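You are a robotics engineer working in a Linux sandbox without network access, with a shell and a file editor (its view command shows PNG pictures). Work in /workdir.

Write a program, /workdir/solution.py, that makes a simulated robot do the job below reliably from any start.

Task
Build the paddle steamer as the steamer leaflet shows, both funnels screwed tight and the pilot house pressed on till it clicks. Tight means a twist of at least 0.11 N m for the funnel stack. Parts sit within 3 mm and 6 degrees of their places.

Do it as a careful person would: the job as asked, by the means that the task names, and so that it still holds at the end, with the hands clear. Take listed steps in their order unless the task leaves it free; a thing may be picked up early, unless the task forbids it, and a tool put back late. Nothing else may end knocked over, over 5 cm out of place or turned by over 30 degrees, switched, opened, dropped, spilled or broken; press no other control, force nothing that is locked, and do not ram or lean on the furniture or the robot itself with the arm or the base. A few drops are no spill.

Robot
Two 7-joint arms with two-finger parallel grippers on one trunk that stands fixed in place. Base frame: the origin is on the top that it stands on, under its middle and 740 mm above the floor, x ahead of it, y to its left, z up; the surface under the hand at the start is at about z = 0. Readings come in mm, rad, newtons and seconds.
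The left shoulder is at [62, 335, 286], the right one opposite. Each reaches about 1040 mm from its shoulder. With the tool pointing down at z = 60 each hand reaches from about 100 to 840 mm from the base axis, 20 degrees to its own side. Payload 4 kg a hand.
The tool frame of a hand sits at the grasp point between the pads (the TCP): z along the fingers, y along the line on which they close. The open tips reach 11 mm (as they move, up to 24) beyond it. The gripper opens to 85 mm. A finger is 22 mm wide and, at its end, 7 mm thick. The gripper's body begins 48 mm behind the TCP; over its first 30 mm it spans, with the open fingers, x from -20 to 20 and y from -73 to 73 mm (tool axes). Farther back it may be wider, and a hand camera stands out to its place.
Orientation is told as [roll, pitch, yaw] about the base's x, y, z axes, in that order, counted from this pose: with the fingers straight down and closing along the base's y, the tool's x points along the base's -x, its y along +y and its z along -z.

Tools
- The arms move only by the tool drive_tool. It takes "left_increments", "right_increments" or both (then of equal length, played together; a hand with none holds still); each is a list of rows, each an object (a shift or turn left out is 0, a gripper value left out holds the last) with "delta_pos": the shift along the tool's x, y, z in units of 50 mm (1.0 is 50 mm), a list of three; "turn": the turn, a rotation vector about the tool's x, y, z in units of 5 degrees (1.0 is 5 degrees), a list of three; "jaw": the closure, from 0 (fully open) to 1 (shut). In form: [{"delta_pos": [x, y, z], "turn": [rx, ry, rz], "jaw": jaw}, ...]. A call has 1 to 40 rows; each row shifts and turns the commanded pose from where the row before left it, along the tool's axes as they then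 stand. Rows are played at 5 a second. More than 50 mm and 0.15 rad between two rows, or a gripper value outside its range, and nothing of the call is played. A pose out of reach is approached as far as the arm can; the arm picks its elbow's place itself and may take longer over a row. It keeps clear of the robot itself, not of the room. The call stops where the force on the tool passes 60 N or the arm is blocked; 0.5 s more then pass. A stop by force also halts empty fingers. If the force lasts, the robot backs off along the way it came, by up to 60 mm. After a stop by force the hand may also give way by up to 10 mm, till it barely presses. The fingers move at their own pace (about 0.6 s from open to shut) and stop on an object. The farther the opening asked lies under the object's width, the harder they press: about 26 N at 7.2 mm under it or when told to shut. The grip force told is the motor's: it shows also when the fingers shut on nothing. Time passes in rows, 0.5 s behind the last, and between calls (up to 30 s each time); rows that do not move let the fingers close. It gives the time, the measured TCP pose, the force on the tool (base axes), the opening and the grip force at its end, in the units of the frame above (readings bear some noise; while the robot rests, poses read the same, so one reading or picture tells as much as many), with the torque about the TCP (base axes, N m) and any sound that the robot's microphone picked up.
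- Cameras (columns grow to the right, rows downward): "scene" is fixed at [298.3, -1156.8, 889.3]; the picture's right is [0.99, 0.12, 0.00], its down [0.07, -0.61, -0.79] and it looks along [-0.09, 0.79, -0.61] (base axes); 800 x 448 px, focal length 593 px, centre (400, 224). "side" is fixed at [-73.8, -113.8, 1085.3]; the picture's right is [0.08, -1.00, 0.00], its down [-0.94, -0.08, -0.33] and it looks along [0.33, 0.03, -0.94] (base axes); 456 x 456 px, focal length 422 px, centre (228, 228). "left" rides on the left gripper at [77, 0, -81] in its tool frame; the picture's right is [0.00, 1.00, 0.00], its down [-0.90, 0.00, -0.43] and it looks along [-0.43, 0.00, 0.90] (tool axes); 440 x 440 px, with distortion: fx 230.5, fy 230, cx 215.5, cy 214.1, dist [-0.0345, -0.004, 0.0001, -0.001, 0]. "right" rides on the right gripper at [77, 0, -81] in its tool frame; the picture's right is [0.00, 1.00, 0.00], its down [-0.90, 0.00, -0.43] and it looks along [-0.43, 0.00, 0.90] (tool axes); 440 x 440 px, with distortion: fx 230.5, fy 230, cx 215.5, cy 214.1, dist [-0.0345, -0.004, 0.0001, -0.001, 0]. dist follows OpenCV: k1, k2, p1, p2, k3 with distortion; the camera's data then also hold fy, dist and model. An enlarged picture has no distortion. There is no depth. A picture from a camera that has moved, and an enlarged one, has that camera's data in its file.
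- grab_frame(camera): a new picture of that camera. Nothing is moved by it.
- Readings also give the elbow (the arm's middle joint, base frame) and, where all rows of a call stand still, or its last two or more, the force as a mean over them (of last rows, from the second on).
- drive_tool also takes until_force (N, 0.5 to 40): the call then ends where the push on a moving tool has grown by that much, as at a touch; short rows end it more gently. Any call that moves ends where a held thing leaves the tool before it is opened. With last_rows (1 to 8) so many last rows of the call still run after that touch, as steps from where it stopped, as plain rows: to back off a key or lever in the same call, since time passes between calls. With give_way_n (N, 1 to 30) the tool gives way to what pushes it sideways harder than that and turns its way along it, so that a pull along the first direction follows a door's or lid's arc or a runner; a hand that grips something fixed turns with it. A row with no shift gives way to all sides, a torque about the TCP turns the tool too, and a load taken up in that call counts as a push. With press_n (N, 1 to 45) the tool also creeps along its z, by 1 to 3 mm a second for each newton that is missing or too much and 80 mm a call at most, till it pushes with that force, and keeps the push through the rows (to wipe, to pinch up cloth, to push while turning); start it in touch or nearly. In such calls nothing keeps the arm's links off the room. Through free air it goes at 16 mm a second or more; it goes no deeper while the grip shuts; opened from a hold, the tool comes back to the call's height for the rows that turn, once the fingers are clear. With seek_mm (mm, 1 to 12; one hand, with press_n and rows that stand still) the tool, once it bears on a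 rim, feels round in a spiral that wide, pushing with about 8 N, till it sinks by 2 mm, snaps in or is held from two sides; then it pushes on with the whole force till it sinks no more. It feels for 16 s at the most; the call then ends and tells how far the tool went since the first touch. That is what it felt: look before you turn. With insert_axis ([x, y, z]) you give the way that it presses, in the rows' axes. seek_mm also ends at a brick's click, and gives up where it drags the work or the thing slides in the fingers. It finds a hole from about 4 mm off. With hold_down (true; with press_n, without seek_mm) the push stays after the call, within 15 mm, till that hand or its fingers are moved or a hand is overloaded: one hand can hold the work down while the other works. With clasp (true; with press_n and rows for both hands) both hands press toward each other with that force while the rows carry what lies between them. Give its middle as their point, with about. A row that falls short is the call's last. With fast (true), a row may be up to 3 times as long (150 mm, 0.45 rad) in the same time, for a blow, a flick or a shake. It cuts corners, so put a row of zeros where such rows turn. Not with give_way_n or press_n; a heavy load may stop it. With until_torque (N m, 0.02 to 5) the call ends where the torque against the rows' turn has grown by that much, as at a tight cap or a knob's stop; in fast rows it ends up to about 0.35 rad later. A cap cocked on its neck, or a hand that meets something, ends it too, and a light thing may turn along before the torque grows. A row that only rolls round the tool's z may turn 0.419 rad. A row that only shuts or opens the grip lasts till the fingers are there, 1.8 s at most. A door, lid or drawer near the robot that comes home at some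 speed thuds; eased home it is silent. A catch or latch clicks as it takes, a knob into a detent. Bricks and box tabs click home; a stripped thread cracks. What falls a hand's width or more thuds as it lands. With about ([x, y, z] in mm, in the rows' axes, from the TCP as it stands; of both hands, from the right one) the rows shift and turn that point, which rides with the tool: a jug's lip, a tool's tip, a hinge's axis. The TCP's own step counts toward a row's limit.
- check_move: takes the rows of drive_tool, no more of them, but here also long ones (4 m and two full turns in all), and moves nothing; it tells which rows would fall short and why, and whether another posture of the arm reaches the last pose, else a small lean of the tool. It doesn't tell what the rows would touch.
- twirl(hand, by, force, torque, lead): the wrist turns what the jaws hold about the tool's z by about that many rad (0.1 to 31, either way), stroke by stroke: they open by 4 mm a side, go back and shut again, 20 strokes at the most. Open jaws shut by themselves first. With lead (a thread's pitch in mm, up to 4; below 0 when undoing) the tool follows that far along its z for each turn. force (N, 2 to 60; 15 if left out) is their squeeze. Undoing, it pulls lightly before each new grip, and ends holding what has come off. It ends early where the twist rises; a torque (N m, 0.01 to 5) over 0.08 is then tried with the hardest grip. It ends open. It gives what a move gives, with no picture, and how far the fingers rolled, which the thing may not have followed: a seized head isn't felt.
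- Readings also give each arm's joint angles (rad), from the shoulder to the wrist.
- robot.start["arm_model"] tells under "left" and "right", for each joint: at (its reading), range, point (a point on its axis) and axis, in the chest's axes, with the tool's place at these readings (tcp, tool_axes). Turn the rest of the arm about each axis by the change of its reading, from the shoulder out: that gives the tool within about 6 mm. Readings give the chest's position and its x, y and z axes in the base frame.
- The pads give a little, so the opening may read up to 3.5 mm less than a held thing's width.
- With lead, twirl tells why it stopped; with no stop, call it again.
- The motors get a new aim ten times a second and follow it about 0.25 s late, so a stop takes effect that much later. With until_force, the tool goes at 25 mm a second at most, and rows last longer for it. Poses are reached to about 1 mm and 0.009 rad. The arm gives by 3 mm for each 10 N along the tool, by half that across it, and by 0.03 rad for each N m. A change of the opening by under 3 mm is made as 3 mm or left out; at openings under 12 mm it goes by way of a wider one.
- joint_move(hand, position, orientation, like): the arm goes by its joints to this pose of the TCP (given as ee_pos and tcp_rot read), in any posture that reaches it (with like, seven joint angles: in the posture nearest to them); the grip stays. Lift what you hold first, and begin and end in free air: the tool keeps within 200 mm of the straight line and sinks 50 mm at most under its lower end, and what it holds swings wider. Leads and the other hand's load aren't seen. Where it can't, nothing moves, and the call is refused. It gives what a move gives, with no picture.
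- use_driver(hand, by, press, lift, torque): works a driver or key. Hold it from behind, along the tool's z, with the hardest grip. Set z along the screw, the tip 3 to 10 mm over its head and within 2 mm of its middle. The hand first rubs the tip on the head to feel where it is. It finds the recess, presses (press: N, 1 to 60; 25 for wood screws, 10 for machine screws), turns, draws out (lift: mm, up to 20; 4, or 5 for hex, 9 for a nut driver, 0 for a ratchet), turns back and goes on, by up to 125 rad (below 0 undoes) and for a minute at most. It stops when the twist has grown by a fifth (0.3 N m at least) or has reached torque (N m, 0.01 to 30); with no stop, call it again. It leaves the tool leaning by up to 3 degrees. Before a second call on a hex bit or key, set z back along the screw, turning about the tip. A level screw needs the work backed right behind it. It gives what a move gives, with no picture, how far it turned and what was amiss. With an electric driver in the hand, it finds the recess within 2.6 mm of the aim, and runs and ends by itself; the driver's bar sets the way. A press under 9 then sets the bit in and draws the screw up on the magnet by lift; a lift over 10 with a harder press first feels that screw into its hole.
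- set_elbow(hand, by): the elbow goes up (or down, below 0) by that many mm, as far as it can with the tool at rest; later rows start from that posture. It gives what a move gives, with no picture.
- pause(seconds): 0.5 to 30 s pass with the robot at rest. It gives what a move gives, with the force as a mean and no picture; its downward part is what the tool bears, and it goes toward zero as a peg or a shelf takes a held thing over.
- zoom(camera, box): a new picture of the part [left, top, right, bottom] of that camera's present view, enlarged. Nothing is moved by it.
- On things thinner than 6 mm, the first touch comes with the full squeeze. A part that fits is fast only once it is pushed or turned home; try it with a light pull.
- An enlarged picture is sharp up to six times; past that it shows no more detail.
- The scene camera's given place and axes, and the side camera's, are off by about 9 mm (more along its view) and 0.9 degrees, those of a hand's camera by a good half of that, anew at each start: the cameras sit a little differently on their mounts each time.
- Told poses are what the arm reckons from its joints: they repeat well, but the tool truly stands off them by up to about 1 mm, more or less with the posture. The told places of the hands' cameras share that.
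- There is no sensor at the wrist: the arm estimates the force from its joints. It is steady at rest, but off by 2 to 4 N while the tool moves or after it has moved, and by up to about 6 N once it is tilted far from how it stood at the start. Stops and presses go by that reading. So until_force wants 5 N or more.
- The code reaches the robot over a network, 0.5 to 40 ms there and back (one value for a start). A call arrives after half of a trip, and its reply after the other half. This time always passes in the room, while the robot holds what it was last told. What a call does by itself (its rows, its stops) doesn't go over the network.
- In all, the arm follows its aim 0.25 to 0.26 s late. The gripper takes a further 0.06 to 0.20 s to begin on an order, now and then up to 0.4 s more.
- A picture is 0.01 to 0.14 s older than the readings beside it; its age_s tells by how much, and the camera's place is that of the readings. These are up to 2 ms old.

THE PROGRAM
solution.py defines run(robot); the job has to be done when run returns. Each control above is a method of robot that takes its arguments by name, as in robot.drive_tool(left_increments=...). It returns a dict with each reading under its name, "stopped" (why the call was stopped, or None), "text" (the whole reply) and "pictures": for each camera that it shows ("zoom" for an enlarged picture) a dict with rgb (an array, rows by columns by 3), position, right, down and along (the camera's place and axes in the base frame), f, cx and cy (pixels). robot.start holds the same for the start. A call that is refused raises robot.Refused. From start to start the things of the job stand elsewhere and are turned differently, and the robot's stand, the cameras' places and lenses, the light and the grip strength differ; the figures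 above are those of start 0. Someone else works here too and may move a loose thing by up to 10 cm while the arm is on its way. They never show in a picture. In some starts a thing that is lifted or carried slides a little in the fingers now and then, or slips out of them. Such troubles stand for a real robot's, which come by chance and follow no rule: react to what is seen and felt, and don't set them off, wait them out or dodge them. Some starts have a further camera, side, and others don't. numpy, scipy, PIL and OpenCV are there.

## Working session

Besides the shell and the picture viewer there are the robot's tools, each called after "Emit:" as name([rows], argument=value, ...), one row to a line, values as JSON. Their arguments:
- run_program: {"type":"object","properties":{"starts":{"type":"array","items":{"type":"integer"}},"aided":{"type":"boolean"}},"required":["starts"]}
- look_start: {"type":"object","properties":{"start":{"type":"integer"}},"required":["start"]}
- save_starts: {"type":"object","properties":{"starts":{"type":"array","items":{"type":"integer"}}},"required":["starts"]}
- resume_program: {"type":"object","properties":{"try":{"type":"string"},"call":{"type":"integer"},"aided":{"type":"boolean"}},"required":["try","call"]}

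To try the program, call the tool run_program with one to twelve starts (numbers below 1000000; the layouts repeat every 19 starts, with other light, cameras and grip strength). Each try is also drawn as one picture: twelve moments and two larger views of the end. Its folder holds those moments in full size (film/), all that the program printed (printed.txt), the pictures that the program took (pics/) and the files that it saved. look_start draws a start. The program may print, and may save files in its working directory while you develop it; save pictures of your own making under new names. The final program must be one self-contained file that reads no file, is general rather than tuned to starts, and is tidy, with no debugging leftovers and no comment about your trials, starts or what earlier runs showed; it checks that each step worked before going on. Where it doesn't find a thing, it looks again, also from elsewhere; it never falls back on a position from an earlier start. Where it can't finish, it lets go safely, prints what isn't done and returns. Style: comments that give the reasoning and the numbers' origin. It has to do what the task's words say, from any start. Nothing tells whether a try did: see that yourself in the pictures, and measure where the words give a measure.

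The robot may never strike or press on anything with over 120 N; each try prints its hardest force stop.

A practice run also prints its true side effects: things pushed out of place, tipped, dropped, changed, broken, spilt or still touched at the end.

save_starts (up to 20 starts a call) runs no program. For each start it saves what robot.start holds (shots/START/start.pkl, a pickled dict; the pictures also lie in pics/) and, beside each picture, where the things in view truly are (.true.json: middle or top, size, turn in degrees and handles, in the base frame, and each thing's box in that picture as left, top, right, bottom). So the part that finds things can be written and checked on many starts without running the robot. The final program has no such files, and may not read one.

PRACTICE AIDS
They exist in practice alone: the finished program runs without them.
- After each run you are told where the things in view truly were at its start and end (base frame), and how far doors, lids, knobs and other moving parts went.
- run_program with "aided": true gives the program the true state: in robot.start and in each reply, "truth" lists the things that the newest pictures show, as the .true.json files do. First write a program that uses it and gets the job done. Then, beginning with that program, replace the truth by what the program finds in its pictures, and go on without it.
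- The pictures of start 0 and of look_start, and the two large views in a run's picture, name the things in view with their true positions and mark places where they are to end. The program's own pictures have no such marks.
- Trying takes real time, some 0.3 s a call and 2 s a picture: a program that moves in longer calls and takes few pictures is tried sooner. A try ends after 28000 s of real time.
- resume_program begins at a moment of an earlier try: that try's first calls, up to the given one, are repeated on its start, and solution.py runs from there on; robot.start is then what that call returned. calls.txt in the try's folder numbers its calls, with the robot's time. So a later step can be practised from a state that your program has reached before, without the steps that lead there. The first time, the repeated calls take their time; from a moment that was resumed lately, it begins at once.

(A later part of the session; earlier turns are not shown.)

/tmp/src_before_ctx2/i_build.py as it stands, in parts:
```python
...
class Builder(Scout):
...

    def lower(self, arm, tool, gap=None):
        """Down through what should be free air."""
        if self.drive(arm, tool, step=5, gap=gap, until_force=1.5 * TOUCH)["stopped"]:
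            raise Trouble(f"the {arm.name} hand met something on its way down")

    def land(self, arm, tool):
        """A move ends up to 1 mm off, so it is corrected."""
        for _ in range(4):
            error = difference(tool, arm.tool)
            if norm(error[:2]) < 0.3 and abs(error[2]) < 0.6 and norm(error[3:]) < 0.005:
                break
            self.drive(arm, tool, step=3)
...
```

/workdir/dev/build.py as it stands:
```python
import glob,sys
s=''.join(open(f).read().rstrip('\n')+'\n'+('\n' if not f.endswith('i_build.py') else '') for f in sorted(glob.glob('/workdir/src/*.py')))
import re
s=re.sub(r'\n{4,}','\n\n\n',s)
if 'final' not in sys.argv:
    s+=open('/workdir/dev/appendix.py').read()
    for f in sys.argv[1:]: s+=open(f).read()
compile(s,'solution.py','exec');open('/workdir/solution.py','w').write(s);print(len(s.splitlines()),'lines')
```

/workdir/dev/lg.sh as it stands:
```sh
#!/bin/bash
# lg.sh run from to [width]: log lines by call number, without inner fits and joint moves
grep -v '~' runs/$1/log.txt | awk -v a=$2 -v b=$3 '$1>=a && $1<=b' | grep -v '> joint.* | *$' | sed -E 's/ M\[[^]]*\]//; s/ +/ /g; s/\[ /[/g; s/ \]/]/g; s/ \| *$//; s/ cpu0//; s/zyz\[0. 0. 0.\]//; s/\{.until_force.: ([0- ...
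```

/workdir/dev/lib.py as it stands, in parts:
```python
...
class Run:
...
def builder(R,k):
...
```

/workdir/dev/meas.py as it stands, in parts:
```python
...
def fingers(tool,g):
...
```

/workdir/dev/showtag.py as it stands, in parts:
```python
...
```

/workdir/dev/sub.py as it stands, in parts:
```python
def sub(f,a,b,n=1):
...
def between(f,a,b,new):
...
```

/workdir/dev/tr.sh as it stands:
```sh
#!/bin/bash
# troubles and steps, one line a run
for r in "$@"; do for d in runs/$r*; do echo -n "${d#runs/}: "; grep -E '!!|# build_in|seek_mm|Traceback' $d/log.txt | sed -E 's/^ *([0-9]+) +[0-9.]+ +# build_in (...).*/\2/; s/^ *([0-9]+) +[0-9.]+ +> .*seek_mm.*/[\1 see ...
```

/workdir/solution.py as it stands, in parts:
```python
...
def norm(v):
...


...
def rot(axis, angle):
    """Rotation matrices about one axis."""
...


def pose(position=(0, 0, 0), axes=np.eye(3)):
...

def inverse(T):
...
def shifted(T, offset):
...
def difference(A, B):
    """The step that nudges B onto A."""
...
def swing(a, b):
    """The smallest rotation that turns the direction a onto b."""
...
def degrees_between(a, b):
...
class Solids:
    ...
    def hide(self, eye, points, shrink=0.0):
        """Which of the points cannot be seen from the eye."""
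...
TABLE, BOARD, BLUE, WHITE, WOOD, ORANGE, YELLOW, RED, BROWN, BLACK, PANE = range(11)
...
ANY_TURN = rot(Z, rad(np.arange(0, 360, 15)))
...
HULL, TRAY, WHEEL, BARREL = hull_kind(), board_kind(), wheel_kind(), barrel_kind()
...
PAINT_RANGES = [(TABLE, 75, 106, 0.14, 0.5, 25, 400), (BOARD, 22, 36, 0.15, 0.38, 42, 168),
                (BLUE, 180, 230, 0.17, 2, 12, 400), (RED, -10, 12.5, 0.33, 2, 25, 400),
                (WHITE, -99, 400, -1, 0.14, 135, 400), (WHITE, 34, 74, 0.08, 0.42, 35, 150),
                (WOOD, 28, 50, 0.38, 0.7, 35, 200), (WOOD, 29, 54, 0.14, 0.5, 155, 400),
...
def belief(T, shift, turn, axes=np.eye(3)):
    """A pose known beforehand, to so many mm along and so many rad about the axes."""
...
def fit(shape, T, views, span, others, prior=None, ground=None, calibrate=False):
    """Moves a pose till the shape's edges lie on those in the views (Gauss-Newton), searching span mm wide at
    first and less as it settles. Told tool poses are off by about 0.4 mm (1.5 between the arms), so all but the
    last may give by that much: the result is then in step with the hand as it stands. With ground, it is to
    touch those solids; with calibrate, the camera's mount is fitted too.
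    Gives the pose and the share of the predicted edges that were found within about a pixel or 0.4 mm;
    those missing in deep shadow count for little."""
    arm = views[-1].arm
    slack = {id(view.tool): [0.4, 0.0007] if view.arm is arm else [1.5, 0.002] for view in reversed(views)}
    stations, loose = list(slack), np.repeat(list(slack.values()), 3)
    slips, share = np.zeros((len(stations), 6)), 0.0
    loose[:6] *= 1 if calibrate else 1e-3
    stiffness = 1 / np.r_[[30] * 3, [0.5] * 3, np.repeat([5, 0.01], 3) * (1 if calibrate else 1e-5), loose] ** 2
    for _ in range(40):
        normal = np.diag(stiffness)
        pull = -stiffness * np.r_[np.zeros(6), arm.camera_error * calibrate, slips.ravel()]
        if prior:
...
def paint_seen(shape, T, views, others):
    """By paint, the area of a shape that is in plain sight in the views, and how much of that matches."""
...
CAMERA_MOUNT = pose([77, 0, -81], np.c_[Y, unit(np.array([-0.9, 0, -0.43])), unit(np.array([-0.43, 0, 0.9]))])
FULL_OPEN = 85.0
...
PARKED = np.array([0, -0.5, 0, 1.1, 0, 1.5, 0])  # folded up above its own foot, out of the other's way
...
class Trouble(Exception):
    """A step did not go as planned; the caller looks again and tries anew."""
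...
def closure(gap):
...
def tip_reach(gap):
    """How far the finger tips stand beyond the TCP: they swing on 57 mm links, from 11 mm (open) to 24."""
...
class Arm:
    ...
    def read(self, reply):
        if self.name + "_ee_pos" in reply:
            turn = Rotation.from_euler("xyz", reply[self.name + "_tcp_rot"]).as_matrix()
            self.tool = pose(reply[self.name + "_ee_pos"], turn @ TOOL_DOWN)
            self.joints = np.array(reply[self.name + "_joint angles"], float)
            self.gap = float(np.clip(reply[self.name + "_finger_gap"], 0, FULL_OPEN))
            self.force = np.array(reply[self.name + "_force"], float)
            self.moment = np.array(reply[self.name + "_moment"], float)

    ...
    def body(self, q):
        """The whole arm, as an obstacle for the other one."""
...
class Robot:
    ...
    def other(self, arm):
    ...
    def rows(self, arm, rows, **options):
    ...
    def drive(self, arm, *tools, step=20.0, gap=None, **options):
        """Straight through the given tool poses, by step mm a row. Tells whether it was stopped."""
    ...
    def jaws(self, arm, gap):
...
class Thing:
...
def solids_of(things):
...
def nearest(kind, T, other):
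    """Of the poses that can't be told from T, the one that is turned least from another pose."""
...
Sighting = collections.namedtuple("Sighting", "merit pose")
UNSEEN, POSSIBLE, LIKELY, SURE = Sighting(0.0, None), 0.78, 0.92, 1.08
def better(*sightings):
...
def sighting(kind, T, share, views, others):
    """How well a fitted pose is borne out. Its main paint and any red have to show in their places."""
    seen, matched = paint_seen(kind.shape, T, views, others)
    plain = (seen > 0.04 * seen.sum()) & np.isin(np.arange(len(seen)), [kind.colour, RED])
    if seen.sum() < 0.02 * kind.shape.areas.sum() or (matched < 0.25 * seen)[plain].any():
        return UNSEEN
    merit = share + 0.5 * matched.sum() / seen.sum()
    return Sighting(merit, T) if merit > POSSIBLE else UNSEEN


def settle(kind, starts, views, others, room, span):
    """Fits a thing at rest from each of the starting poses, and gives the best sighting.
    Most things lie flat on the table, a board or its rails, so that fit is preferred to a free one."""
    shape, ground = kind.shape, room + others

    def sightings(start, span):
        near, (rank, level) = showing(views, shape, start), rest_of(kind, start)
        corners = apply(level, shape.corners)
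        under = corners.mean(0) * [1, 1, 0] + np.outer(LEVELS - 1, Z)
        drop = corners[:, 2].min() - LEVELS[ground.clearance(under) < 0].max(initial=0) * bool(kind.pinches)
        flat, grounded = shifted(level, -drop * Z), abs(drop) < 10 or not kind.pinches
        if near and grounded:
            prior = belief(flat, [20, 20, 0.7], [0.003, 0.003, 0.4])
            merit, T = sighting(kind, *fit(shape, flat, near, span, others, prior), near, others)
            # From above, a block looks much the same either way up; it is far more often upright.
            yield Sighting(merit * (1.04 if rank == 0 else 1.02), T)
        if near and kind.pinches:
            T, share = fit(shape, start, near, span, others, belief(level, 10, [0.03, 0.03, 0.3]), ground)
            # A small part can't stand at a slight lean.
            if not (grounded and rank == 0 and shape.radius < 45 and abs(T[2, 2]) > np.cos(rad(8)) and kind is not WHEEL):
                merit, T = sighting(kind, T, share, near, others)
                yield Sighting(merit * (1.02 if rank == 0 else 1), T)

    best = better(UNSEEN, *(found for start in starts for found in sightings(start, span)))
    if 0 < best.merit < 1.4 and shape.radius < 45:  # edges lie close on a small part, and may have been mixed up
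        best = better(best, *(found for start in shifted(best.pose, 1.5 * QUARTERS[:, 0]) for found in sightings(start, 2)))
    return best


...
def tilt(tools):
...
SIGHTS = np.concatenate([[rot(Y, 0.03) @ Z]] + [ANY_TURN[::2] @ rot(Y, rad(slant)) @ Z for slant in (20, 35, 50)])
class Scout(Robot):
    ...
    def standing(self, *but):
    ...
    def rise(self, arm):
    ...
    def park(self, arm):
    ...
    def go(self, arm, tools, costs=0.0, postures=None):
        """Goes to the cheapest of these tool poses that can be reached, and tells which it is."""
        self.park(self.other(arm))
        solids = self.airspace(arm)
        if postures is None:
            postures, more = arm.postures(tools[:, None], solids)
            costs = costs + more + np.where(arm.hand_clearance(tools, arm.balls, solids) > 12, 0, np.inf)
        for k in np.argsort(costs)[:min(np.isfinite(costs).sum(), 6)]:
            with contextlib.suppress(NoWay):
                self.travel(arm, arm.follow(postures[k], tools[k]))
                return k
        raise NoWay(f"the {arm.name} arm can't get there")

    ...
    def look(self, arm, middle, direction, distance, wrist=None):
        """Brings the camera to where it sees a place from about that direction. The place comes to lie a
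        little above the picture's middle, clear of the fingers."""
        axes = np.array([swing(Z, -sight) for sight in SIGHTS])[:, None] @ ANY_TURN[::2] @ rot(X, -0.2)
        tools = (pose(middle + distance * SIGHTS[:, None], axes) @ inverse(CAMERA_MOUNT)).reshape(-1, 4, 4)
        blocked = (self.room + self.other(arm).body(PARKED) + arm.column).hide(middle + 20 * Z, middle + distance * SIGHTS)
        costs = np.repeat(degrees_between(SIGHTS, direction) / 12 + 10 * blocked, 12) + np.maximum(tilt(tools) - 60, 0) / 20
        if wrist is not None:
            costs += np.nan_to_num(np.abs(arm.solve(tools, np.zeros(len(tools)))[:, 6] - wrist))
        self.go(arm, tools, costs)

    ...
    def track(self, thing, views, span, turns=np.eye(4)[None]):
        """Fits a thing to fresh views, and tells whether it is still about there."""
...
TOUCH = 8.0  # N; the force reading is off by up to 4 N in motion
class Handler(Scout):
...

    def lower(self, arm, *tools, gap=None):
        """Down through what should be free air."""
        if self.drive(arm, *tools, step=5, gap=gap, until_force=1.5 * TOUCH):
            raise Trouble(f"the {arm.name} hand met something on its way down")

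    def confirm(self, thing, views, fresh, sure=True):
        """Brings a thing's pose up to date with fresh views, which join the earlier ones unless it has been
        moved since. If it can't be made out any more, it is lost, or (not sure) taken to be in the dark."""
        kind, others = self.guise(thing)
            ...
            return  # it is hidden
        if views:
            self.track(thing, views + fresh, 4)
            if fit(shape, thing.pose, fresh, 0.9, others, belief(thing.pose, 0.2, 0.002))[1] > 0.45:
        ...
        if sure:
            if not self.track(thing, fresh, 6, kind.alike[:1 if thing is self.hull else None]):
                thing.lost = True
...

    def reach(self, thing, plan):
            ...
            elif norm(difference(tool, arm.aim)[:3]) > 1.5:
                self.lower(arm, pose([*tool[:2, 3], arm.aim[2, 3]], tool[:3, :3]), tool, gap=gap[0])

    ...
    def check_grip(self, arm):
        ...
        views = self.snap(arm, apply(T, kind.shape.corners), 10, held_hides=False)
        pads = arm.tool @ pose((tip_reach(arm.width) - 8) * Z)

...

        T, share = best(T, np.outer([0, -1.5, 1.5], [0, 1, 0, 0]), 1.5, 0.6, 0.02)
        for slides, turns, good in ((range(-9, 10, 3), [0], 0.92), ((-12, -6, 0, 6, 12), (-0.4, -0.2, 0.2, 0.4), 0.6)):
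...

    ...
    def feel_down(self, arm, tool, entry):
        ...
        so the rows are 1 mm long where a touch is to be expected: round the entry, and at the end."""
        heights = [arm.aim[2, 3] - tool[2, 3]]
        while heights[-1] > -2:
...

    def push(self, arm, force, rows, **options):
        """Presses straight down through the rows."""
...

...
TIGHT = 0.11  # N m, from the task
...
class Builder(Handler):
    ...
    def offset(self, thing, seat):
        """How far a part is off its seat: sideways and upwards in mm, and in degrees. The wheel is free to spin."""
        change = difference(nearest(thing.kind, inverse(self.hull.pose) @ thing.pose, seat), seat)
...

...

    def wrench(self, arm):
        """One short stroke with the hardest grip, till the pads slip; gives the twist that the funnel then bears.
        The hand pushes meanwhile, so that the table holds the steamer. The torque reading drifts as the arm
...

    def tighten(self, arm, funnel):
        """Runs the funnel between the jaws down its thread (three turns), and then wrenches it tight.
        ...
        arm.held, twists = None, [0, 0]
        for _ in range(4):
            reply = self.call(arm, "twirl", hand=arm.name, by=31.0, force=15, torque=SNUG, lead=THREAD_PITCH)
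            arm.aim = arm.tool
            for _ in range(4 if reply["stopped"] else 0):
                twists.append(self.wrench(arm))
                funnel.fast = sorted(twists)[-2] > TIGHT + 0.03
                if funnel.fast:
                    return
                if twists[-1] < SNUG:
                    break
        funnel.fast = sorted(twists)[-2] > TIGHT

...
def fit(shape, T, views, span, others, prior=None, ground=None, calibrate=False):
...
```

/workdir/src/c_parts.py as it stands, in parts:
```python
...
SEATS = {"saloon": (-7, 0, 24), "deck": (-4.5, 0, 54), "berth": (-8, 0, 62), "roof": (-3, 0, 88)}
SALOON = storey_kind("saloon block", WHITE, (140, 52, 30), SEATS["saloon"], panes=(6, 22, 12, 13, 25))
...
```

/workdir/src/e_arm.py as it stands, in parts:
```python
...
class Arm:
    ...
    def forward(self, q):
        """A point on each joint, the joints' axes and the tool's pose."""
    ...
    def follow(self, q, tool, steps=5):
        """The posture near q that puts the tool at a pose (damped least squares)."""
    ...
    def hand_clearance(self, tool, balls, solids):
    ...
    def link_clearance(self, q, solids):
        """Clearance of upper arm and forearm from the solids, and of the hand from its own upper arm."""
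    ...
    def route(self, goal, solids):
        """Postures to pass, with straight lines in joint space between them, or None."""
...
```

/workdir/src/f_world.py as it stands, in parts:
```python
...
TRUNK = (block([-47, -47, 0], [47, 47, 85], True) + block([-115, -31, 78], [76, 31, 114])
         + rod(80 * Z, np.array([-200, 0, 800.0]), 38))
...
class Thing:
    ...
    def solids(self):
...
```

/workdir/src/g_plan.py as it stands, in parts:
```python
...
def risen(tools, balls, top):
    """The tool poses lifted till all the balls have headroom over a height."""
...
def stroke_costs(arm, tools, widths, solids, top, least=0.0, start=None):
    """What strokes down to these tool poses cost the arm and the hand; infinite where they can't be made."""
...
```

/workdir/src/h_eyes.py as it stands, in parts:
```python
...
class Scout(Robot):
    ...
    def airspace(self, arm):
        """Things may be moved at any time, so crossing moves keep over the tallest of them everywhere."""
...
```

```bash
cd /workdir && cat dev/sub.py && cat > /tmp/e.py <<'E'
import sys; sys.path.insert(0,'/workdir/dev')
from sub import *
sub('d','''(RED, -10, 12.5, 0.33, 2, 25, 400),
''','''(RED, -10, 12.5, 0.33, 2, 25, 400), (RED, -10, 21, 0.4, 2, 14, 56),
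''')
sub('d','''    arm = views[-1].arm
    slack =''','''    if not views:
        return T, 0.0
    arm = views[-1].arm
    slack =''')
sub('f','''    """How well a fitted pose is borne out. Its main paint and any red have to show in their places."""''',
'''    """How well a fitted pose is borne out. Short of a perfect outline, its main paint and any red have to
    show in their places."""''')
sub('f','''(matched < 0.25 * seen)[plain].any():''','''(share < 0.9 and (matched < 0.25 * seen)[plain].any()):''')
sub('f','''    best = better(UNSEEN, *(found for start in starts for found in sightings(start, span)))
''','''    # Where the views can't tell two starts apart, the first one stands.
    best = better(UNSEEN, *(Sighting(merit * (0.985 if k else 1), T) for k, start in enumerate(starts)
                            for merit, T in sightings(start, span)))
''')
sub('h','''        self.park(self.other(arm))
        solids''','''        self.park(self.other(arm))
        if not arm.held and arm.gap < FULL_OPEN - 5:  # open fingers hide the least
            self.rise(arm)
            self.jaws(arm, FULL_OPEN)
        solids''')
between('h','''        """Brings the camera to where it sees''','''        if wrist is not None''','''        """Brings the camera to where it sees a place from about that direction, from farther off if need be.
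        The place comes to lie a little above the picture's middle, clear of the fingers."""
        axes = np.array([swing(Z, -sight) for sight in SIGHTS])[:, None] @ ANY_TURN[::2] @ rot(X, -0.2)
        eyes = middle + (distance + np.array([0, 45, 90]))[:, None, None] * SIGHTS
        tools = (pose(eyes[:, :, None], axes) @ inverse(CAMERA_MOUNT)).reshape(-1, 4, 4)
        blocked = (self.room + self.other(arm).body(PARKED) + arm.column).hide(middle + 20 * Z, eyes[0])
        costs = np.repeat(np.add.outer([0, 1.5, 3], degrees_between(SIGHTS, direction) / 12 + 10 * blocked), 12)
        costs += np.maximum(tilt(tools) - 60, 0) / 20
''')
between('i','''    def lower(self''','''    def confirm(''','''    def lower(self, arm, tool, gap=None):
        """Over a tool pose and down to it, through what should be free air. Close to its own shoulder the arm
        now and then feels a force that isn't there, so only a second stop at the same height counts."""
        last = np.inf
        while self.drive(arm, pose([*tool[:2, 3], arm.aim[2, 3]], tool[:3, :3]), tool, step=5, gap=gap,
                         until_force=1.5 * TOUCH):
            if last - arm.tool[2, 3] < 2:
                raise Trouble(f"the {arm.name} hand met something on its way down")
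            last = arm.tool[2, 3]

''')
sub('i','''        if views:
            self.track(thing, views + fresh, 4)''','''        turns = kind.alike[:1 if thing is self.hull else None]
        if views:
            self.track(thing, views + fresh, 4, turns)''')
sub('i','''self.track(thing, fresh, 6, kind.alike[:1 if thing is self.hull else None]):''','''self.track(thing, fresh, 6, turns):''')
sub('i','''                self.lower(arm, pose([*tool[:2, 3], arm.aim[2, 3]], tool[:3, :3]), tool, gap=gap[0])''','''                self.lower(arm, tool, gap=gap[0])''')
between('i','''        pads = arm.tool @ pose(''','''        T, share = best(T, np.outer''','''        pads, others = arm.tool @ pose((tip_reach(arm.width) - 8) * Z), solids_of(self.standing())
        shown = paint_seen(kind.shape, T, views, others)[0].sum() + 1

        def best(T, moves, span, shift, turn):
            starts = pads @ pose(moves[:, :3], rot(Y, moves[:, 3])) @ inverse(pads) @ T
            known = [shift, 2, shift], [0.02, turn, 0.02], axes
            fits = [fit(kind.shape, start, views, span, others, belief(start, *known)) for start in starts]
            # A pose that would hide most of the part fits anything, so that counts against it.
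            return max(((T, share * min(1, 0.3 + paint_seen(kind.shape, T, views, others)[0].sum() / shown))
                        for T, share in fits), key=lambda found: found[1])

''')
between('i','''        heights = [arm.aim[2, 3]''','''    def push(''','''        for _ in range(4):
            heights = [arm.aim[2, 3] - tool[2, 3]]
            while heights[-1] > -2:
                heights.append(heights[-1] - (4 if 7 < heights[-1] < entry - 5 else 1))
            self.drive(arm, *shifted(tool, np.outer(heights, Z)), step=5, until_force=TOUCH)
            left = arm.tool[2, 3] - tool[2, 3]
            if left < 2 or left > heights[0] - 1:  # otherwise the touch may have been a false one
                break
        return left

''')
between('i','''        """How far a part is off its seat''','''    def wrench(''','''        """How far a part is off its seat: sideways and upwards in mm, leaning and turned in degrees.
        The wheel is free to spin."""
        change = difference(nearest(thing.kind, inverse(self.hull.pose) @ thing.pose, seat), seat)
        lean = norm(change[3:5] * [1, thing.kind is not WHEEL])
        return norm(change[:2]), change[2], np.degrees(lean), np.degrees(abs(change[5]))

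    def in_place(self, thing, seat, height=2.5):
        """Within the task's 3 mm and 6 degrees, less a little for the error of the fit. What has clicked
        can't be bettered, so it is given all of that."""
        aside, up, lean, turn = self.offset(thing, seat)
        return not thing.lost and aside < 2.5 and -3 < up < height and lean < 5 and turn < (6 if thing.fast else 3.5)

''')
between('i','''        """One short stroke with the hardest grip''','''    def tighten(''','''        """One short stroke with the hardest grip, till the twist is ample or the pads slip; gives the twist that
        the funnel then bears. The hand pushes meanwhile, so that the table holds the steamer. The torque
        reading drifts as the arm moves, so the twist is taken from its fall when the fingers open."""
        back = min(arm.high[6] - 0.7 - arm.joints[6] * arm.roll_sign, 0)
        start, gap = arm.aim @ pose(axes=rot(Z, back)), arm.gap
        self.drive(arm, start)
        self.jaws(arm, 0)
        self.push(arm, 0.27 * arm.squeeze, [{}] * 4 + [{"turn": [0, 0, 0.4]}] * 10, until_torque=2 * TIGHT)
        loaded = arm.moment[2]
        self.rows(arm, [{"jaw": closure(gap)}] + [{}] * 4)
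        twist, arm.aim = loaded - arm.moment[2], arm.tool
        self.drive(arm, start)
        return twist

''')
sub('e','''            self.force = np.array(reply[self.name + "_force"], float)
''','''            self.squeeze = float(reply[self.name + "_finger_force"])
            self.force = np.array(reply[self.name + "_force"], float)
''')
E
python3 /tmp/e.py && grep -n "arm.force\|\.force" src/*.py; python3 dev/build.py && python3 -m py_compile solution.py
```

```text
def sub(f,a,b,n=1):
    f=f if '/' in f else __import__('glob').glob(f'/workdir/src/{f}_*.py')[0]
    s=open(f).read()
    assert s.count(a)>=1,(f,a)
    assert n==0 or s.count(a)==n,(f,a,s.count(a))
    open(f,'w').write(s.replace(a,b))
def between(f,a,b,new):
    "replace from the start of a up to (not including) b; b=None: to the end"
    f=f if '/' in f else __import__('glob').glob(f'/workdir/src/{f}_*.py')[0]
    s=open(f).read()
    assert s.count(a)==1,(f,a,s.count(a))
    i=s.index(a);j=len(s) if b is None else s.index(b,i+1)
    open(f,'w').write(s[:i]+new+s[j:])
src/e_arm.py:102:            self.force = np.array(reply[self.name + "_force"], float)
2160 lines
```

Emit:
run_program(starts=[1,3,6,7,10,13,17])

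```text
start 1: the program ran to its end; ended at 1758 s after 915 calls; force stops 0; side effects: none; picture: runs/019_start1/film.png
truly, at the start (base frame, mm): steamer hull middle [267.0, 79.0, 54.0], turned -157.0 degrees; saloon block middle [211.0, 309.0, 24.0], turned -164.0 degrees; promenade deck middle [336.0, 375.0, 21.0], turned -89.0 degrees; berth block middle [175.0, -340.0, 20.0], turned -98.0 degrees; steamer roof middle [324.0, -290.0, 26.0], turned -94.0 degrees; paddle wheel middle [384.0, 605.0, 24.0], turned -106.0 degrees; toy barrel middle [416.0, 403.0, 24.0], turned 167.0 degrees; toy barrel middle [436.0, 354.0, 24.0], turned 99.0 degrees; toy flagstaff middle [375.0, -163.0, 44.0], turned -7.0 degrees; funnel stack middle [246.0, -399.0, 20.0], turned 154.0 degrees; funnel stack middle [250.0, -187.0, 21.0], turned -158.0 degrees; pilot house middle [369.0, -404.0, 24.0], turned 13.0 degrees; tower leaflet middle [604.0, -175.0, 133.0], turned -90.0 degrees; fittings board middle [329.0, -286.0, 9.0], turned -94.0 degrees; steamer leaflet middle [600.0, 309.0, 133.0], turned -91.0 degrees; long notched log middle [477.0, -650.0, 145.0], turned -90.0 degrees
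truly, at the end (base frame, mm): steamer hull middle [293.0, 146.0, 54.0], turned 128.0 degrees; saloon block middle [298.0, 140.0, 39.0], turned 127.0 degrees; promenade deck middle [296.0, 143.0, 58.0], turned 127.0 degrees; berth block middle [298.0, 139.0, 75.0], turned 127.0 degrees; steamer roof middle [295.0, 144.0, 96.0], turned 127.0 degrees; paddle wheel middle [375.0, 38.0, 30.0], turned -52.0 degrees; toy barrel middle [216.0, 220.0, 33.0], turned -64.0 degrees; toy barrel middle [241.0, 240.0, 33.0], turned -36.0 degrees; toy flagstaff middle [375.0, -163.0, 44.0], turned -7.0 degrees; funnel stack middle [246.0, -399.0, 20.0], turned 154.0 degrees; funnel stack middle [326.0, 103.0, 122.0], turned 80.0 degrees; pilot house middle [369.0, -404.0, 24.0], turned 13.0 degrees
truly, parts that move: mitre lock knob turns from 0 (shut) to 120 (open) degrees: -0 at the start, -0 to -0 on the way, -0 at the end; mitre gauge head turns from 0 (shut) to 60 (open) degrees: -0 at the start, -0 to -0 on the way, -0 at the end
Stopped: the funnel could not be built in. Not built in: funnel, funnel, flagstaff, pilot house.

start 3: the program ran to its end; ended at 269 s after 172 calls; force stops 0; side effects: boat saloon is still touched; picture: runs/019_start3/film.png
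truly, at the start (base frame, mm): steamer hull middle [265.0, -18.0, 54.0], turned -121.0 degrees; saloon block middle [195.0, 363.0, 24.0], turned 60.0 degrees; promenade deck middle [309.0, 300.0, 21.0], turned -85.0 degrees; berth block middle [180.0, -443.0, 22.0], turned -149.0 degrees; steamer roof middle [380.0, -333.0, 18.0], turned -94.0 degrees; paddle wheel middle [427.0, 344.0, 33.0], turned 40.0 degrees; toy barrel middle [409.0, 232.0, 24.0], turned 147.0 degrees; toy barrel middle [361.0, 338.0, 24.0], turned -174.0 degrees; toy flagstaff middle [229.0, -357.0, 44.0], turned 26.0 degrees; funnel stack middle [202.0, -262.0, 20.0], turned 162.0 degrees; funnel stack middle [459.0, -431.0, 19.0], turned -42.0 degrees; pilot house middle [276.0, -264.0, 24.0], turned -56.0 degrees; steamer leaflet middle [595.0, 199.0, 133.0], turned -92.0 degrees; tower leaflet middle [604.0, -275.0, 133.0], turned -90.0 degrees; fittings board middle [312.0, -373.0, 9.0], turned -89.0 degrees; long notched log middle [407.0, -750.0, 145.0], turned -91.0 degrees
truly, at the end (base frame, mm): steamer hull middle [265.0, -18.0, 54.0], turned -121.0 degrees; saloon block middle [195.0, 363.0, 152.0], turned 60.0 degrees; promenade deck middle [309.0, 300.0, 21.0], turned -85.0 degrees; berth block middle [180.0, -443.0, 22.0], turned -149.0 degrees; steamer roof middle [380.0, -333.0, 18.0], turned -94.0 degrees; paddle wheel middle [336.0, 97.0, 30.0], turned 59.0 degrees; toy barrel middle [224.0, -117.0, 33.0], turned 118.0 degrees; toy barrel middle [196.0, -100.0, 33.0], turned 144.0 degrees; toy flagstaff middle [229.0, -357.0, 44.0], turned 26.0 degrees; funnel stack middle [202.0, -262.0, 20.0], turned 162.0 degrees; funnel stack middle [459.0, -431.0, 19.0],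 turned -42.0 degrees; pilot house middle [276.0, -264.0, 24.0], turned -56.0 degrees; deck board middle [314.0, 303.0, 9.0], turned -85.0 degrees; steamer leaflet middle [595.0, 199.0, 133.0], turned -92.0 degrees
Stopped: the saloon block could not be built in. Not built in: saloon block, promenade deck, berth block, roof, funnel, funnel, flagstaff, pilot house.

start 6: the program ran to its end; ended at 1733 s after 863 calls; force stops 0; side effects: none; picture: runs/019_start6/film.png
truly, at the start (base frame, mm): steamer hull middle [267.0, 60.0, 54.0], turned 159.0 degrees; saloon block middle [188.0, 388.0, 24.0], turned -60.0 degrees; promenade deck middle [324.0, 363.0, 21.0], turned -96.0 degrees; berth block middle [179.0, -196.0, 22.0], turned -142.0 degrees; steamer roof middle [411.0, -390.0, 18.0], turned -179.0 degrees; paddle wheel middle [448.0, 479.0, 33.0], turned -75.0 degrees; toy barrel middle [320.0, 490.0, 24.0], turned 140.0 degrees; toy barrel middle [435.0, 238.0, 24.0], turned 138.0 degrees; toy flagstaff middle [241.0, -406.0, 44.0], turned 56.0 degrees; funnel stack middle [304.0, -397.0, 20.0], turned 33.0 degrees; funnel stack middle [485.0, -130.0, 12.0], turned 39.0 degrees; pilot house middle [378.0, -257.0, 24.0], turned -36.0 degrees; steamer leaflet middle [604.0, 285.0, 133.0], turned -90.0 degrees; tower leaflet middle [604.0, -175.0, 133.0], turned -90.0 degrees; deck board middle [329.0, 365.0, 9.0], turned -96.0 degrees; fittings board middle [330.0, -281.0, 9.0], turned -85.0 degrees
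truly, at the end (base frame, mm): steamer hull middle [270.0, 62.0, 54.0], turned 153.0 degrees; saloon block middle [276.0, 59.0, 39.0], turned 153.0 degrees; promenade deck middle [274.0, 60.0, 58.0], turned 153.0 degrees; berth block middle [278.0, 58.0, 75.0], turned 153.0 degrees; steamer roof middle [273.0, 60.0, 96.0], turned 153.0 degrees; paddle wheel middle [391.0, 1.0, 30.0], turned 153.0 degrees; toy barrel middle [183.0, 125.0, 33.0], turned 81.0 degrees; toy barrel middle [169.0, 96.0, 33.0], turned 23.0 degrees; toy flagstaff middle [241.0, -406.0, 44.0], turned 56.0 degrees; funnel stack middle [318.0, 38.0, 122.0], turned 34.0 degrees; funnel stack middle [485.0, -130.0, 12.0], turned 39.0 degrees; pilot house middle [378.0, -257.0, 24.0], turned -36.0 degrees
Stopped: the funnel could not be built in. Not built in: funnel, funnel, flagstaff, pilot house.

start 7: the program ran to its end; ended at 1811 s after 908 calls; force stops 0; side effects: none; picture: runs/019_start7/film.png
truly, at the start (base frame, mm): steamer hull middle [224.0, 123.0, 54.0], turned 153.0 degrees; saloon block middle [154.0, 481.0, 24.0], turned -132.0 degrees; promenade deck middle [263.0, 408.0, 21.0], turned -92.0 degrees; berth block middle [125.0, -103.0, 22.0], turned -138.0 degrees; steamer roof middle [373.0, -82.0, 18.0], turned -113.0 degrees; paddle wheel middle [292.0, 645.0, 24.0], turned 78.0 degrees; toy barrel middle [172.0, 311.0, 24.0], turned -13.0 degrees; toy barrel middle [320.0, 413.0, 24.0], turned -18.0 degrees; toy flagstaff middle [258.0, -100.0, 44.0], turned -177.0 degrees; funnel stack middle [287.0, -332.0, 19.0], turned -41.0 degrees; funnel stack middle [192.0, -297.0, 21.0], turned 135.0 degrees; pilot house middle [324.0,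 -204.0, 24.0], turned 63.0 degrees; steamer leaflet middle [545.0, 357.0, 133.0], turned -88.0 degrees; tower leaflet middle [554.0, -125.0, 133.0], turned -90.0 degrees; deck board middle [268.0, 410.0, 9.0], turned -92.0 degrees; fittings board middle [275.0, -197.0, 9.0], turned -86.0 degrees
truly, at the end (base frame, mm): steamer hull middle [253.0, 144.0, 54.0], turned 122.0 degrees; saloon block middle [257.0, 138.0, 39.0], turned 122.0 degrees; promenade deck middle [256.0, 140.0, 58.0], turned 122.0 degrees; berth block middle [258.0, 137.0, 75.0], turned 122.0 degrees; steamer roof middle [255.0, 142.0, 96.0], turned 121.0 degrees; paddle wheel middle [326.0, 30.0, 30.0], turned -58.0 degrees; toy barrel middle [183.0, 225.0, 33.0], turned -58.0 degrees; toy barrel middle [210.0, 242.0, 33.0], turned 104.0 degrees; toy flagstaff middle [258.0, -100.0, 44.0], turned -177.0 degrees; funnel stack middle [287.0, -332.0, 19.0], turned -41.0 degrees; funnel stack middle [282.0, 98.0, 122.0], turned 94.0 degrees; pilot house middle [324.0, -204.0, 24.0], turned 63.0 degrees
Stopped: the funnel could not be built in. Not built in: funnel, funnel, flagstaff, pilot house.

start 10: the program ran to its end; ended at 1657 s after 855 calls; force stops 0; side effects: none; picture: runs/019_start10/film.png
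truly, at the start (base frame, mm): steamer hull middle [255.0, 72.0, 54.0], turned 19.0 degrees; saloon block middle [214.0, 461.0, 24.0], turned -44.0 degrees; promenade deck middle [331.0, 374.0, 21.0], turned -94.0 degrees; berth block middle [216.0, -279.0, 22.0], turned -89.0 degrees; steamer roof middle [295.0, -398.0, 19.0], turned -97.0 degrees; paddle wheel middle [452.0, 461.0, 33.0], turned -170.0 degrees; toy barrel middle [247.0, 332.0, 24.0], turned 68.0 degrees; toy barrel middle [386.0, 249.0, 24.0], turned -23.0 degrees; toy flagstaff middle [491.0, -260.0, 17.0], turned 100.0 degrees; funnel stack middle [415.0, -41.0, 12.0], turned 79.0 degrees; funnel stack middle [213.0, -172.0, 21.0], turned -11.0 degrees; pilot house middle [451.0, -208.0, 24.0], turned -29.0 degrees; tower leaflet middle [604.0, -175.0, 133.0], turned -90.0 degrees; steamer leaflet middle [604.0, 285.0, 133.0], turned -90.0 degrees; fittings board middle [316.0, -278.0, 9.0], turned -89.0 degrees; deck board middle [336.0, 376.0, 9.0], turned -94.0 degrees
truly, at the end (base frame, mm): steamer hull middle [241.0, 90.0, 54.0], turned 31.0 degrees; saloon block middle [236.0, 87.0, 39.0], turned 30.0 degrees; promenade deck middle [238.0, 88.0, 58.0], turned 30.0 degrees; berth block middle [235.0, 86.0, 75.0], turned 31.0 degrees; steamer roof middle [239.0, 88.0, 96.0], turned 31.0 degrees; paddle wheel middle [125.0, 21.0, 30.0], turned -149.0 degrees; toy barrel middle [341.0, 130.0, 33.0], turned 42.0 degrees; toy barrel middle [325.0, 158.0, 33.0], turned -66.0 degrees; toy flagstaff middle [491.0, -260.0, 17.0], turned 100.0 degrees; funnel stack middle [415.0, -41.0, 12.0], turned 79.0 degrees; funnel stack middle [195.0, 63.0, 122.0], turned -147.0 degrees; pilot house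 middle [451.0, -208.0, 24.0], turned -29.0 degrees
Stopped: the funnel could not be built in. Not built in: funnel, funnel, flagstaff, pilot house.

start 13: the program ran to its end; ended at 1743 s after 905 calls; force stops 0; side effects: none; picture: runs/019_start13/film.png
truly, at the start (base frame, mm): steamer hull middle [314.0, 134.0, 54.0], turned -128.0 degrees; saloon block middle [180.0, 448.0, 24.0], turned 50.0 degrees; promenade deck middle [296.0, 450.0, 21.0], turned -79.0 degrees; berth block middle [184.0, -325.0, 22.0], turned 60.0 degrees; steamer roof middle [309.0, -235.0, 26.0], turned -80.0 degrees; paddle wheel middle [433.0, 362.0, 33.0], turned -39.0 degrees; toy barrel middle [197.0, 321.0, 24.0], turned -30.0 degrees; toy barrel middle [482.0, 483.0, 15.0], turned -93.0 degrees; toy flagstaff middle [386.0, -99.0, 44.0], turned -141.0 degrees; funnel stack middle [423.0, -145.0, 21.0], turned -81.0 degrees; funnel stack middle [488.0, -270.0, 12.0], turned -5.0 degrees; pilot house middle [375.0, -238.0, 24.0], turned -80.0 degrees; steamer leaflet middle [604.0, 335.0, 133.0], turned -90.0 degrees; tower leaflet middle [604.0, -125.0, 133.0], turned -90.0 degrees; fittings board middle [313.0, -230.0, 9.0], turned -80.0 degrees; deck board middle [300.0, 454.0, 9.0], turned -79.0 degrees
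truly, at the end (base frame, mm): steamer hull middle [296.0, 132.0, 54.0], turned -141.0 degrees; saloon block middle [301.0, 137.0, 39.0], turned -141.0 degrees; promenade deck middle [299.0, 135.0, 58.0], turned -141.0 degrees; berth block middle [302.0, 137.0, 75.0], turned -141.0 degrees; steamer roof middle [298.0, 134.0, 96.0], turned -141.0 degrees; paddle wheel middle [400.0, 219.0, 30.0], turned 39.0 degrees; toy barrel middle [224.0, 53.0, 33.0], turned -46.0 degrees; toy barrel middle [204.0, 78.0, 33.0], turned 148.0 degrees; toy flagstaff middle [386.0, -99.0, 44.0], turned -141.0 degrees; funnel stack middle [338.0, 166.0, 122.0], turned 26.0 degrees; funnel stack middle [488.0, -270.0, 12.0], turned -5.0 degrees; pilot house middle [375.0, -238.0, 24.0], turned -80.0 degrees
truly, parts that move: mitre lock knob turns from 0 (shut) to 120 (open) degrees: -0 at the start, -0 to -0 on the way, -0 at the end
Stopped: the funnel could not be built in. Not built in: funnel, funnel, flagstaff, pilot house.

start 17: the program ran to its end; ended at 1654 s after 857 calls; force stops 0; side effects: none; picture: runs/019_start17/film.png
truly, at the start (base frame, mm): steamer hull middle [272.0, -48.0, 54.0], turned 119.0 degrees; saloon block middle [184.0, 199.0, 24.0], turned 27.0 degrees; promenade deck middle [308.0, 274.0, 21.0], turned -89.0 degrees; berth block middle [191.0, -377.0, 22.0], turned 147.0 degrees; steamer roof middle [400.0, -377.0, 18.0], turned 9.0 degrees; paddle wheel middle [377.0, 396.0, 33.0], turned 179.0 degrees; toy barrel middle [293.0, 444.0, 11.0], turned 178.0 degrees; toy barrel middle [442.0, 283.0, 24.0], turned -170.0 degrees; toy flagstaff middle [383.0, -258.0, 44.0], turned -96.0 degrees; funnel stack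 middle [449.0, -197.0, 12.0], turned -103.0 degrees; funnel stack middle [341.0, -259.0, 20.0], turned -156.0 degrees; pilot house middle [390.0, -454.0, 24.0], turned 7.0 degrees; tower leaflet middle [604.0, -275.0, 133.0], turned -90.0 degrees; steamer leaflet middle [592.0, 203.0, 133.0], turned -88.0 degrees; fittings board middle [319.0, -378.0, 9.0], turned -94.0 degrees; deck board middle [313.0, 277.0, 9.0], turned -89.0 degrees
truly, at the end (base frame, mm): steamer hull middle [265.0, -58.0, 54.0], turned 125.0 degrees; saloon block middle [269.0, -64.0, 39.0], turned 125.0 degrees; promenade deck middle [268.0, -62.0, 58.0], turned 125.0 degrees; berth block middle [270.0, -65.0, 75.0], turned 125.0 degrees; steamer roof middle [267.0, -60.0, 96.0], turned 125.0 degrees; paddle wheel middle [344.0, -168.0, 30.0], turned 125.0 degrees; toy barrel middle [191.0, 20.0, 33.0], turned 8.0 degrees; toy barrel middle [218.0, 39.0, 33.0], turned 98.0 degrees; toy flagstaff middle [383.0, -258.0, 44.0], turned -96.0 degrees; funnel stack middle [449.0, -197.0, 12.0], turned -103.0 degrees; funnel stack middle [296.0, -102.0, 122.0], turned 27.0 degrees; pilot house middle [390.0, -454.0, 24.0], turned 7.0 degrees
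truly, parts that move: mitre lock knob turns from 0 (shut) to 120 (open) degrees: -0 at the start, -0 to -0 on the way, -0 at the end
Stopped: the funnel could not be built in. Not built in: funnel, funnel, flagstaff, pilot house.
```

```bash
cd /workdir; W=420 bash dev/tr.sh 019; grep -h -m2 "REFUSED drive" runs/019_start6/log.txt | cut -c1-400
```

```text
019_start1: BAR BAR WHE [139 set_down: paddle wheel slipped out of the fingers s0] SAL DEC [226 pick_up: promenade deck slipped out of the fingers s1] BER ROO [326 pick_up: roof slipped out of the fingers s2] FUN [913 build_in: funnel could not be built in s3] 

019_start10: BAR [62 reach: barrel is not where it was s0] BAR WHE [175 reach: paddle wheel lies otherwise than was thought s1] SAL DEC BER ROO FUN [853 build_in: funnel could not be built in s2] 

019_start13: BAR [87 seek] BAR WHE SAL DEC BER ROO FUN [417 seek] [903 build_in: funnel could not be built in s0] 

019_start17: BAR BAR WHE SAL DEC BER ROO [314 plan: there is no room to take hold of the roof s0] FUN [855 build_in: funnel could not be built in s1] 

019_start3: BAR BAR WHE SAL [172 fit_on: right arm can't get there s0] [172 set_down: there is no free place for the saloon block s1] [172 set_down: there is no free place for the saloon block s2] [172 set_down: there is no free place for the saloon block s3] [172 set_down: there is no free place for the saloon block s4] [172 set_down: there is no free place for the saloon block s5] [172 set_down: there is no free place for the 

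019_start6: BAR BAR WHE SAL [160 reach: saloon block lies otherwise than was thought s0] [171 reach: saloon block lies otherwise than was thought s1] DEC BER [267 reach: berth block lies otherwise than was thought s2] [274 reach: berth block lies otherwise than was thought s3] ROO [314 plan: there is no room to take hold of the roof s4] FUN [861 build_in: funnel could not be built in s5] 

019_start7: BAR BAR [118 seek] WHE SAL DEC [265 plan: there is no room to take hold of the promenade deck s0] BER ROO FUN [906 build_in: funnel could not be built in s1] 
```

```bash
cd /workdir && for s in 6 13; do awk '/# tighten/{p++} p==1{print}' runs/019_start$s/log.txt | grep "twirl\|= wrench\|press_n\|fit HULL\|REFUS" | sed -E 's/ +/ /g; s/\{.by.*\} //; s/\{.press_n.*\} //; s/tilt[0-9]+ //' | cut -c1-330 | head -9; done;  grep -h "= wrench" runs/019_start*/log.txt | awk '{print $5}' | sort -n | uniq -c | tr '\n' ' ' | tr -s ' '
```

```text
 432 710.0 > twirl r 0 [318. 40.4 164.2] gap38.4/0 F[ 1.2 1.3 -0.3] M[-0.18 0.06 0.2 ] | fingers rolled: 14.661 / strokes: 5
 433 751.1 > twirl r 0 [318. 40.9 162.2] gap38.4/0 F[ 0.9 -0.2 0. ] M[ 0.14 0.08 -0.07] STOP the twist at the wrist rose to the torque asked for | fingers rolled: 3.979 / strokes: 4 / stopped: 
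 436 755.8 > drive r 14 [318.1 41. 162.2] gap25.5/25 F[0.8 0.4 1.1] M[-0.04 0.15 -0.25] err[0.1 0.1 0. ] STOP stopped in row 9 (right hand): the torque grew by the amount asked; the commanded pose is now the measured one | 
 438 758.5 = wrench -0.10 cpu0
 439 770.1 > twirl r 0 [318. 40.9 162.2] gap38.4/0 F[ 0.7 -0.4 -1.1] M[ 0.1 -0.03 0.05] STOP the twist at the wrist rose to the torque asked for | fingers rolled: 0.017 / strokes: 2 / stopped: 
 442 774.5 > drive r 14 [318.4 41. 162.1] gap25.5/25 F[-0.2 -0.2 -0.9] M[ 0.02 -0.15 -0.04] err[ 0.4 0.1 -0.1] STOP stopped in row 9 (right hand): the torque grew by the amount asked; the commanded pose is now the measured one | 
 444 777.2 = wrench -0.16 cpu0
 445 788.2 > twirl r 0 [318.6 40.8 162.1] gap38.4/0 F[2.1 0.2 1.1] M[ 0.03 -0.02 -0.13] STOP the twist at the wrist rose to the torque asked for | fingers rolled: 0.0 / strokes: 2 / stopped: 
 448 791.9 > drive r 14 [318.7 40.8 162.1] gap25.1/24 F[ 1.8 -0.3 -0.3] M[ 0.21 0.28 -0.08] err[0.1 0. 0. ] STOP stopped in row 7 (right hand): the torque grew by the amount asked; the commanded pose is now the measured one | 
 420 643.7 > twirl l 0 [345.1 171.1 163.9] gap38.1/0 F[ 1. -0.6 1.4] M[ 0. 0. -0.15] | fingers rolled: 14.835 / strokes: 5
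 421 683.3 > twirl l 0 [345.4 171.3 161.6] gap38.4/0 F[1.3 1. 0. ] M[-0.26 0.15 -0.03] STOP the twist at the wrist rose to the torque asked for | fingers rolled: 3.979 / strokes: 4 / stopped: 
 424 687.9 > drive l 14 [345.4 171.4 161.6] gap25.5/29 F[0.1 0.9 0.6] M[-0.12 0.02 -0.12] err[0. 0.1 0. ] STOP stopped in row 8 (left hand): the torque grew by the amount asked; the commanded pose is now the measured one | 
 426 690.5 = wrench -0.14 cpu0
 427 701.8 > twirl l 0 [344.9 171.3 161.3] gap38.1/0 F[ 0.6 -0.1 0.5] M[-0.12 0.12 0.13] STOP the twist at the wrist rose to the torque asked for | fingers rolled: 0.0 / strokes: 2 / stopped: 
 430 706.8 > drive l 14 [344.9 170.9 161.1] gap25.5/30 F[0.7 1.3 0.4] M[-0.21 0.08 -0.02] err[ 0. -0.4 -0.2] STOP stopped in row 10 (left hand): the torque grew by the amount asked; the commanded pose is now the measured one | 
 432 709.6 = wrench -0.07 cpu0
 433 720.6 > twirl l 0 [344.5 171.6 161.8] gap38.1/0 F[0.9 1. 1.4] M[-0.21 0.2 0.05] STOP the twist at the wrist rose to the torque asked for | fingers rolled: 0.017 / strokes: 2 / stopped: 
 436 724.5 > drive l 14 [344.6 171.5 161.8] gap25.2/30 F[1. 1.2 2.3] M[-0.16 0.16 0.02] err[ 0.1 -0.1 0. ] STOP stopped in row 7 (left hand): the torque grew by the amount asked; the commanded pose is now the measured one | 
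 1 -0.31 2 -0.24 1 -0.23 2 -0.22 4 -0.21 5 -0.20 7 -0.19 6 -0.18 6 -0.17 7 -0.16 12 -0.15 12 -0.14 14 -0.13 21 -0.12 22 -0.11 22 -0.10 18 -0.09 26 -0.08 23 -0.07 18 -0.06 16 -0.05 8 -0.04 2 -0.03 11 -0.02 10 -0.01 2 0.00 7 0.01 3 0.02 2 0.03 3 0.04 3 0.05 5 0.06 1 0.07 1 0.08 1 0.09 2 0.14 1 0.22 2 0.25 
```

```bash
cd /workdir && bash dev/lg.sh 019_start3 155 172 170 | grep -v "offset\| fit .*span" | head -16; cat > /tmp/q.py <<'E'
import sys; sys.path.insert(0,'/workdir/dev')
from lib import *
R=Run('019_start3'); b=builder(R,0); a=b.arms[1]; o=b.arms[0]
q=a.joints; sol=b.airspace(a)
print(q,o.joints,a.slack(q),a.link_clearance(q,sol),a.hand_clearance(a.tool,a.balls,sol), a.link_clearance(q,TRUNK),a.hand_clearance(a.tool,a.balls,o.body(o.joints)),a.link_clearance(q,o.body(o.joints)))
print(a.forward(q)[0].round())
print(a.route(PARKED,sol))
E
python3 /tmp/q.py
```

```text
 155 244.2 # build_in SALOON [-7. 0. 24.] 
 155 244.2 # plan SALOON@[194. 365. 23.] [-7. 0. 24.] 
 155 244.2 = plan plan right cost 10.6 w52.0 tip[-8. -0. 19.] tilt0 direct cpu1
 155 244.2 # pick_up SALOON@[194. 365. 23.] plan right cost 10.6 w52.0 tip[-8. -0. 19.] tilt0 direct
 155 244.2 # reach SALOON@[194. 365. 23.] plan right cost 10.6 w52.0 tip[-8. -0. 19.] tilt0 direct
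 162 260.7 > drive r 18 u12 [191.4 355.6 66.1] tilt0 gap68.0/0 F[2.3 -0.1 1.6] err[0.15 -0.24 -1.02]
 165 262.7 > drive r 5 u12 [191.5 355.9 47.1] tilt0 gap68.0/0 F[3.4 -0.7 0.5] err[0.35 -0.4 -0.48]
 168 265.0 > drive r 1 [191.4 355.9 47.2] tilt0 gap52.0/25 F[3.2 -1.3 0.3] err[0.25 -0.4 -0.38]
 170 265.0 e738+9 grip SALOON change [-0.14 0.37 0.08 -0.28 0.03 0.03] share 0.91 best 0.92
 171 266.7 > drive r 4 [190.9 356.2 61.7] tilt0 gap52.0/25 F[2.7 0.7 -1.] err[-0.25 -0.1 -0.88]
 172 268.6 > drive r 6 [190.9 355.5 175.3] tilt0 gap52.0/25 F[1.5 0.9 -1.5] err[-0.25 -0.8 -0.95]
 172 268.6 # fit_on right [-7. 0. 24.] 
 172 268.6 !! fit_on NoWay the right arm can't get there s0
 172 268.6 # set_down right
 172 268.6 !! set_down Trouble there is no free place for the saloon block s1
 172 268.6 # set_down right
[ 1.3   1.2  -0.65  0.3   0.6   1.7  -0.43] [ 0.  -0.5  0.   1.1  0.   1.5  0. ] 0.26709 40.0 8.938129447799927 40.0 8.938129447799927 40.0
[[  60. -330.  157.]
 [  65. -332.  286.]
 [ 124. -144.  362.]
 [ 171.   45.  441.]
 [ 184.  251.  471.]
 [ 193.  356.  484.]
 [ 192.  356.  316.]]
[array([ 0.01, -0.2 ,  0.  ,  1.75,  0.  ,  1.3 ,  0.  ]), array([ 0. , -0.5,  0. ,  1.1,  0. ,  1.5,  0. ])]
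```

```bash
cd /workdir && cat > /tmp/q.py <<'E'
import sys; sys.path.insert(0,'/workdir/dev')
from lib import *
R=Run('019_start3'); b=builder(R,0); a=b.arms[1]; o=b.arms[0]
seat=pose(SEATS['saloon']); tools=b.hull.pose@seat@SALOON.seatings@inverse(a.grip)
q,c=stroke_costs(a,tools,np.full(len(tools),a.width),b.solids(a,None),b.top); print(q,c,b.top)
hi=risen(tools,a.balls,b.top); sol=b.airspace(a)
g=a.follow(q[0],hi[0]); print(g,a.route(g,sol))
print(risen(a.aim,a.balls,b.top)[:3,3],a.aim[:3,3])
qq=np.linspace(a.joints,g,12)
print(a.link_clearance(qq,sol),a.hand_clearance(a.forward(qq)[2],a.balls,sol))
print('park other', np.abs(o.joints-PARKED).max())
E
python3 /tmp/q.py; grep -c REFUS runs/019_start3/log.txt
```

```text
[[ 1.83  0.67  1.29  1.89 -0.7   1.14 -2.4 ]] [1.38] 108.77994449509099
[ 1.86  0.64  1.32  1.92 -0.67  1.13 -2.39] None
[191.15 356.3  176.25] [191.15 356.3  176.25]
[ 40.    38.34   5.5  -12.71 -13.92   2.72  32.35  40.    40.    40.    40.    40.  ] [  9.53 -15.98 -33.35 -42.39 -36.13 -42.19 -42.39 -36.24 -24.34  -8.05   9.42  28.  ]
park other 0.0030000000000000027
0
```

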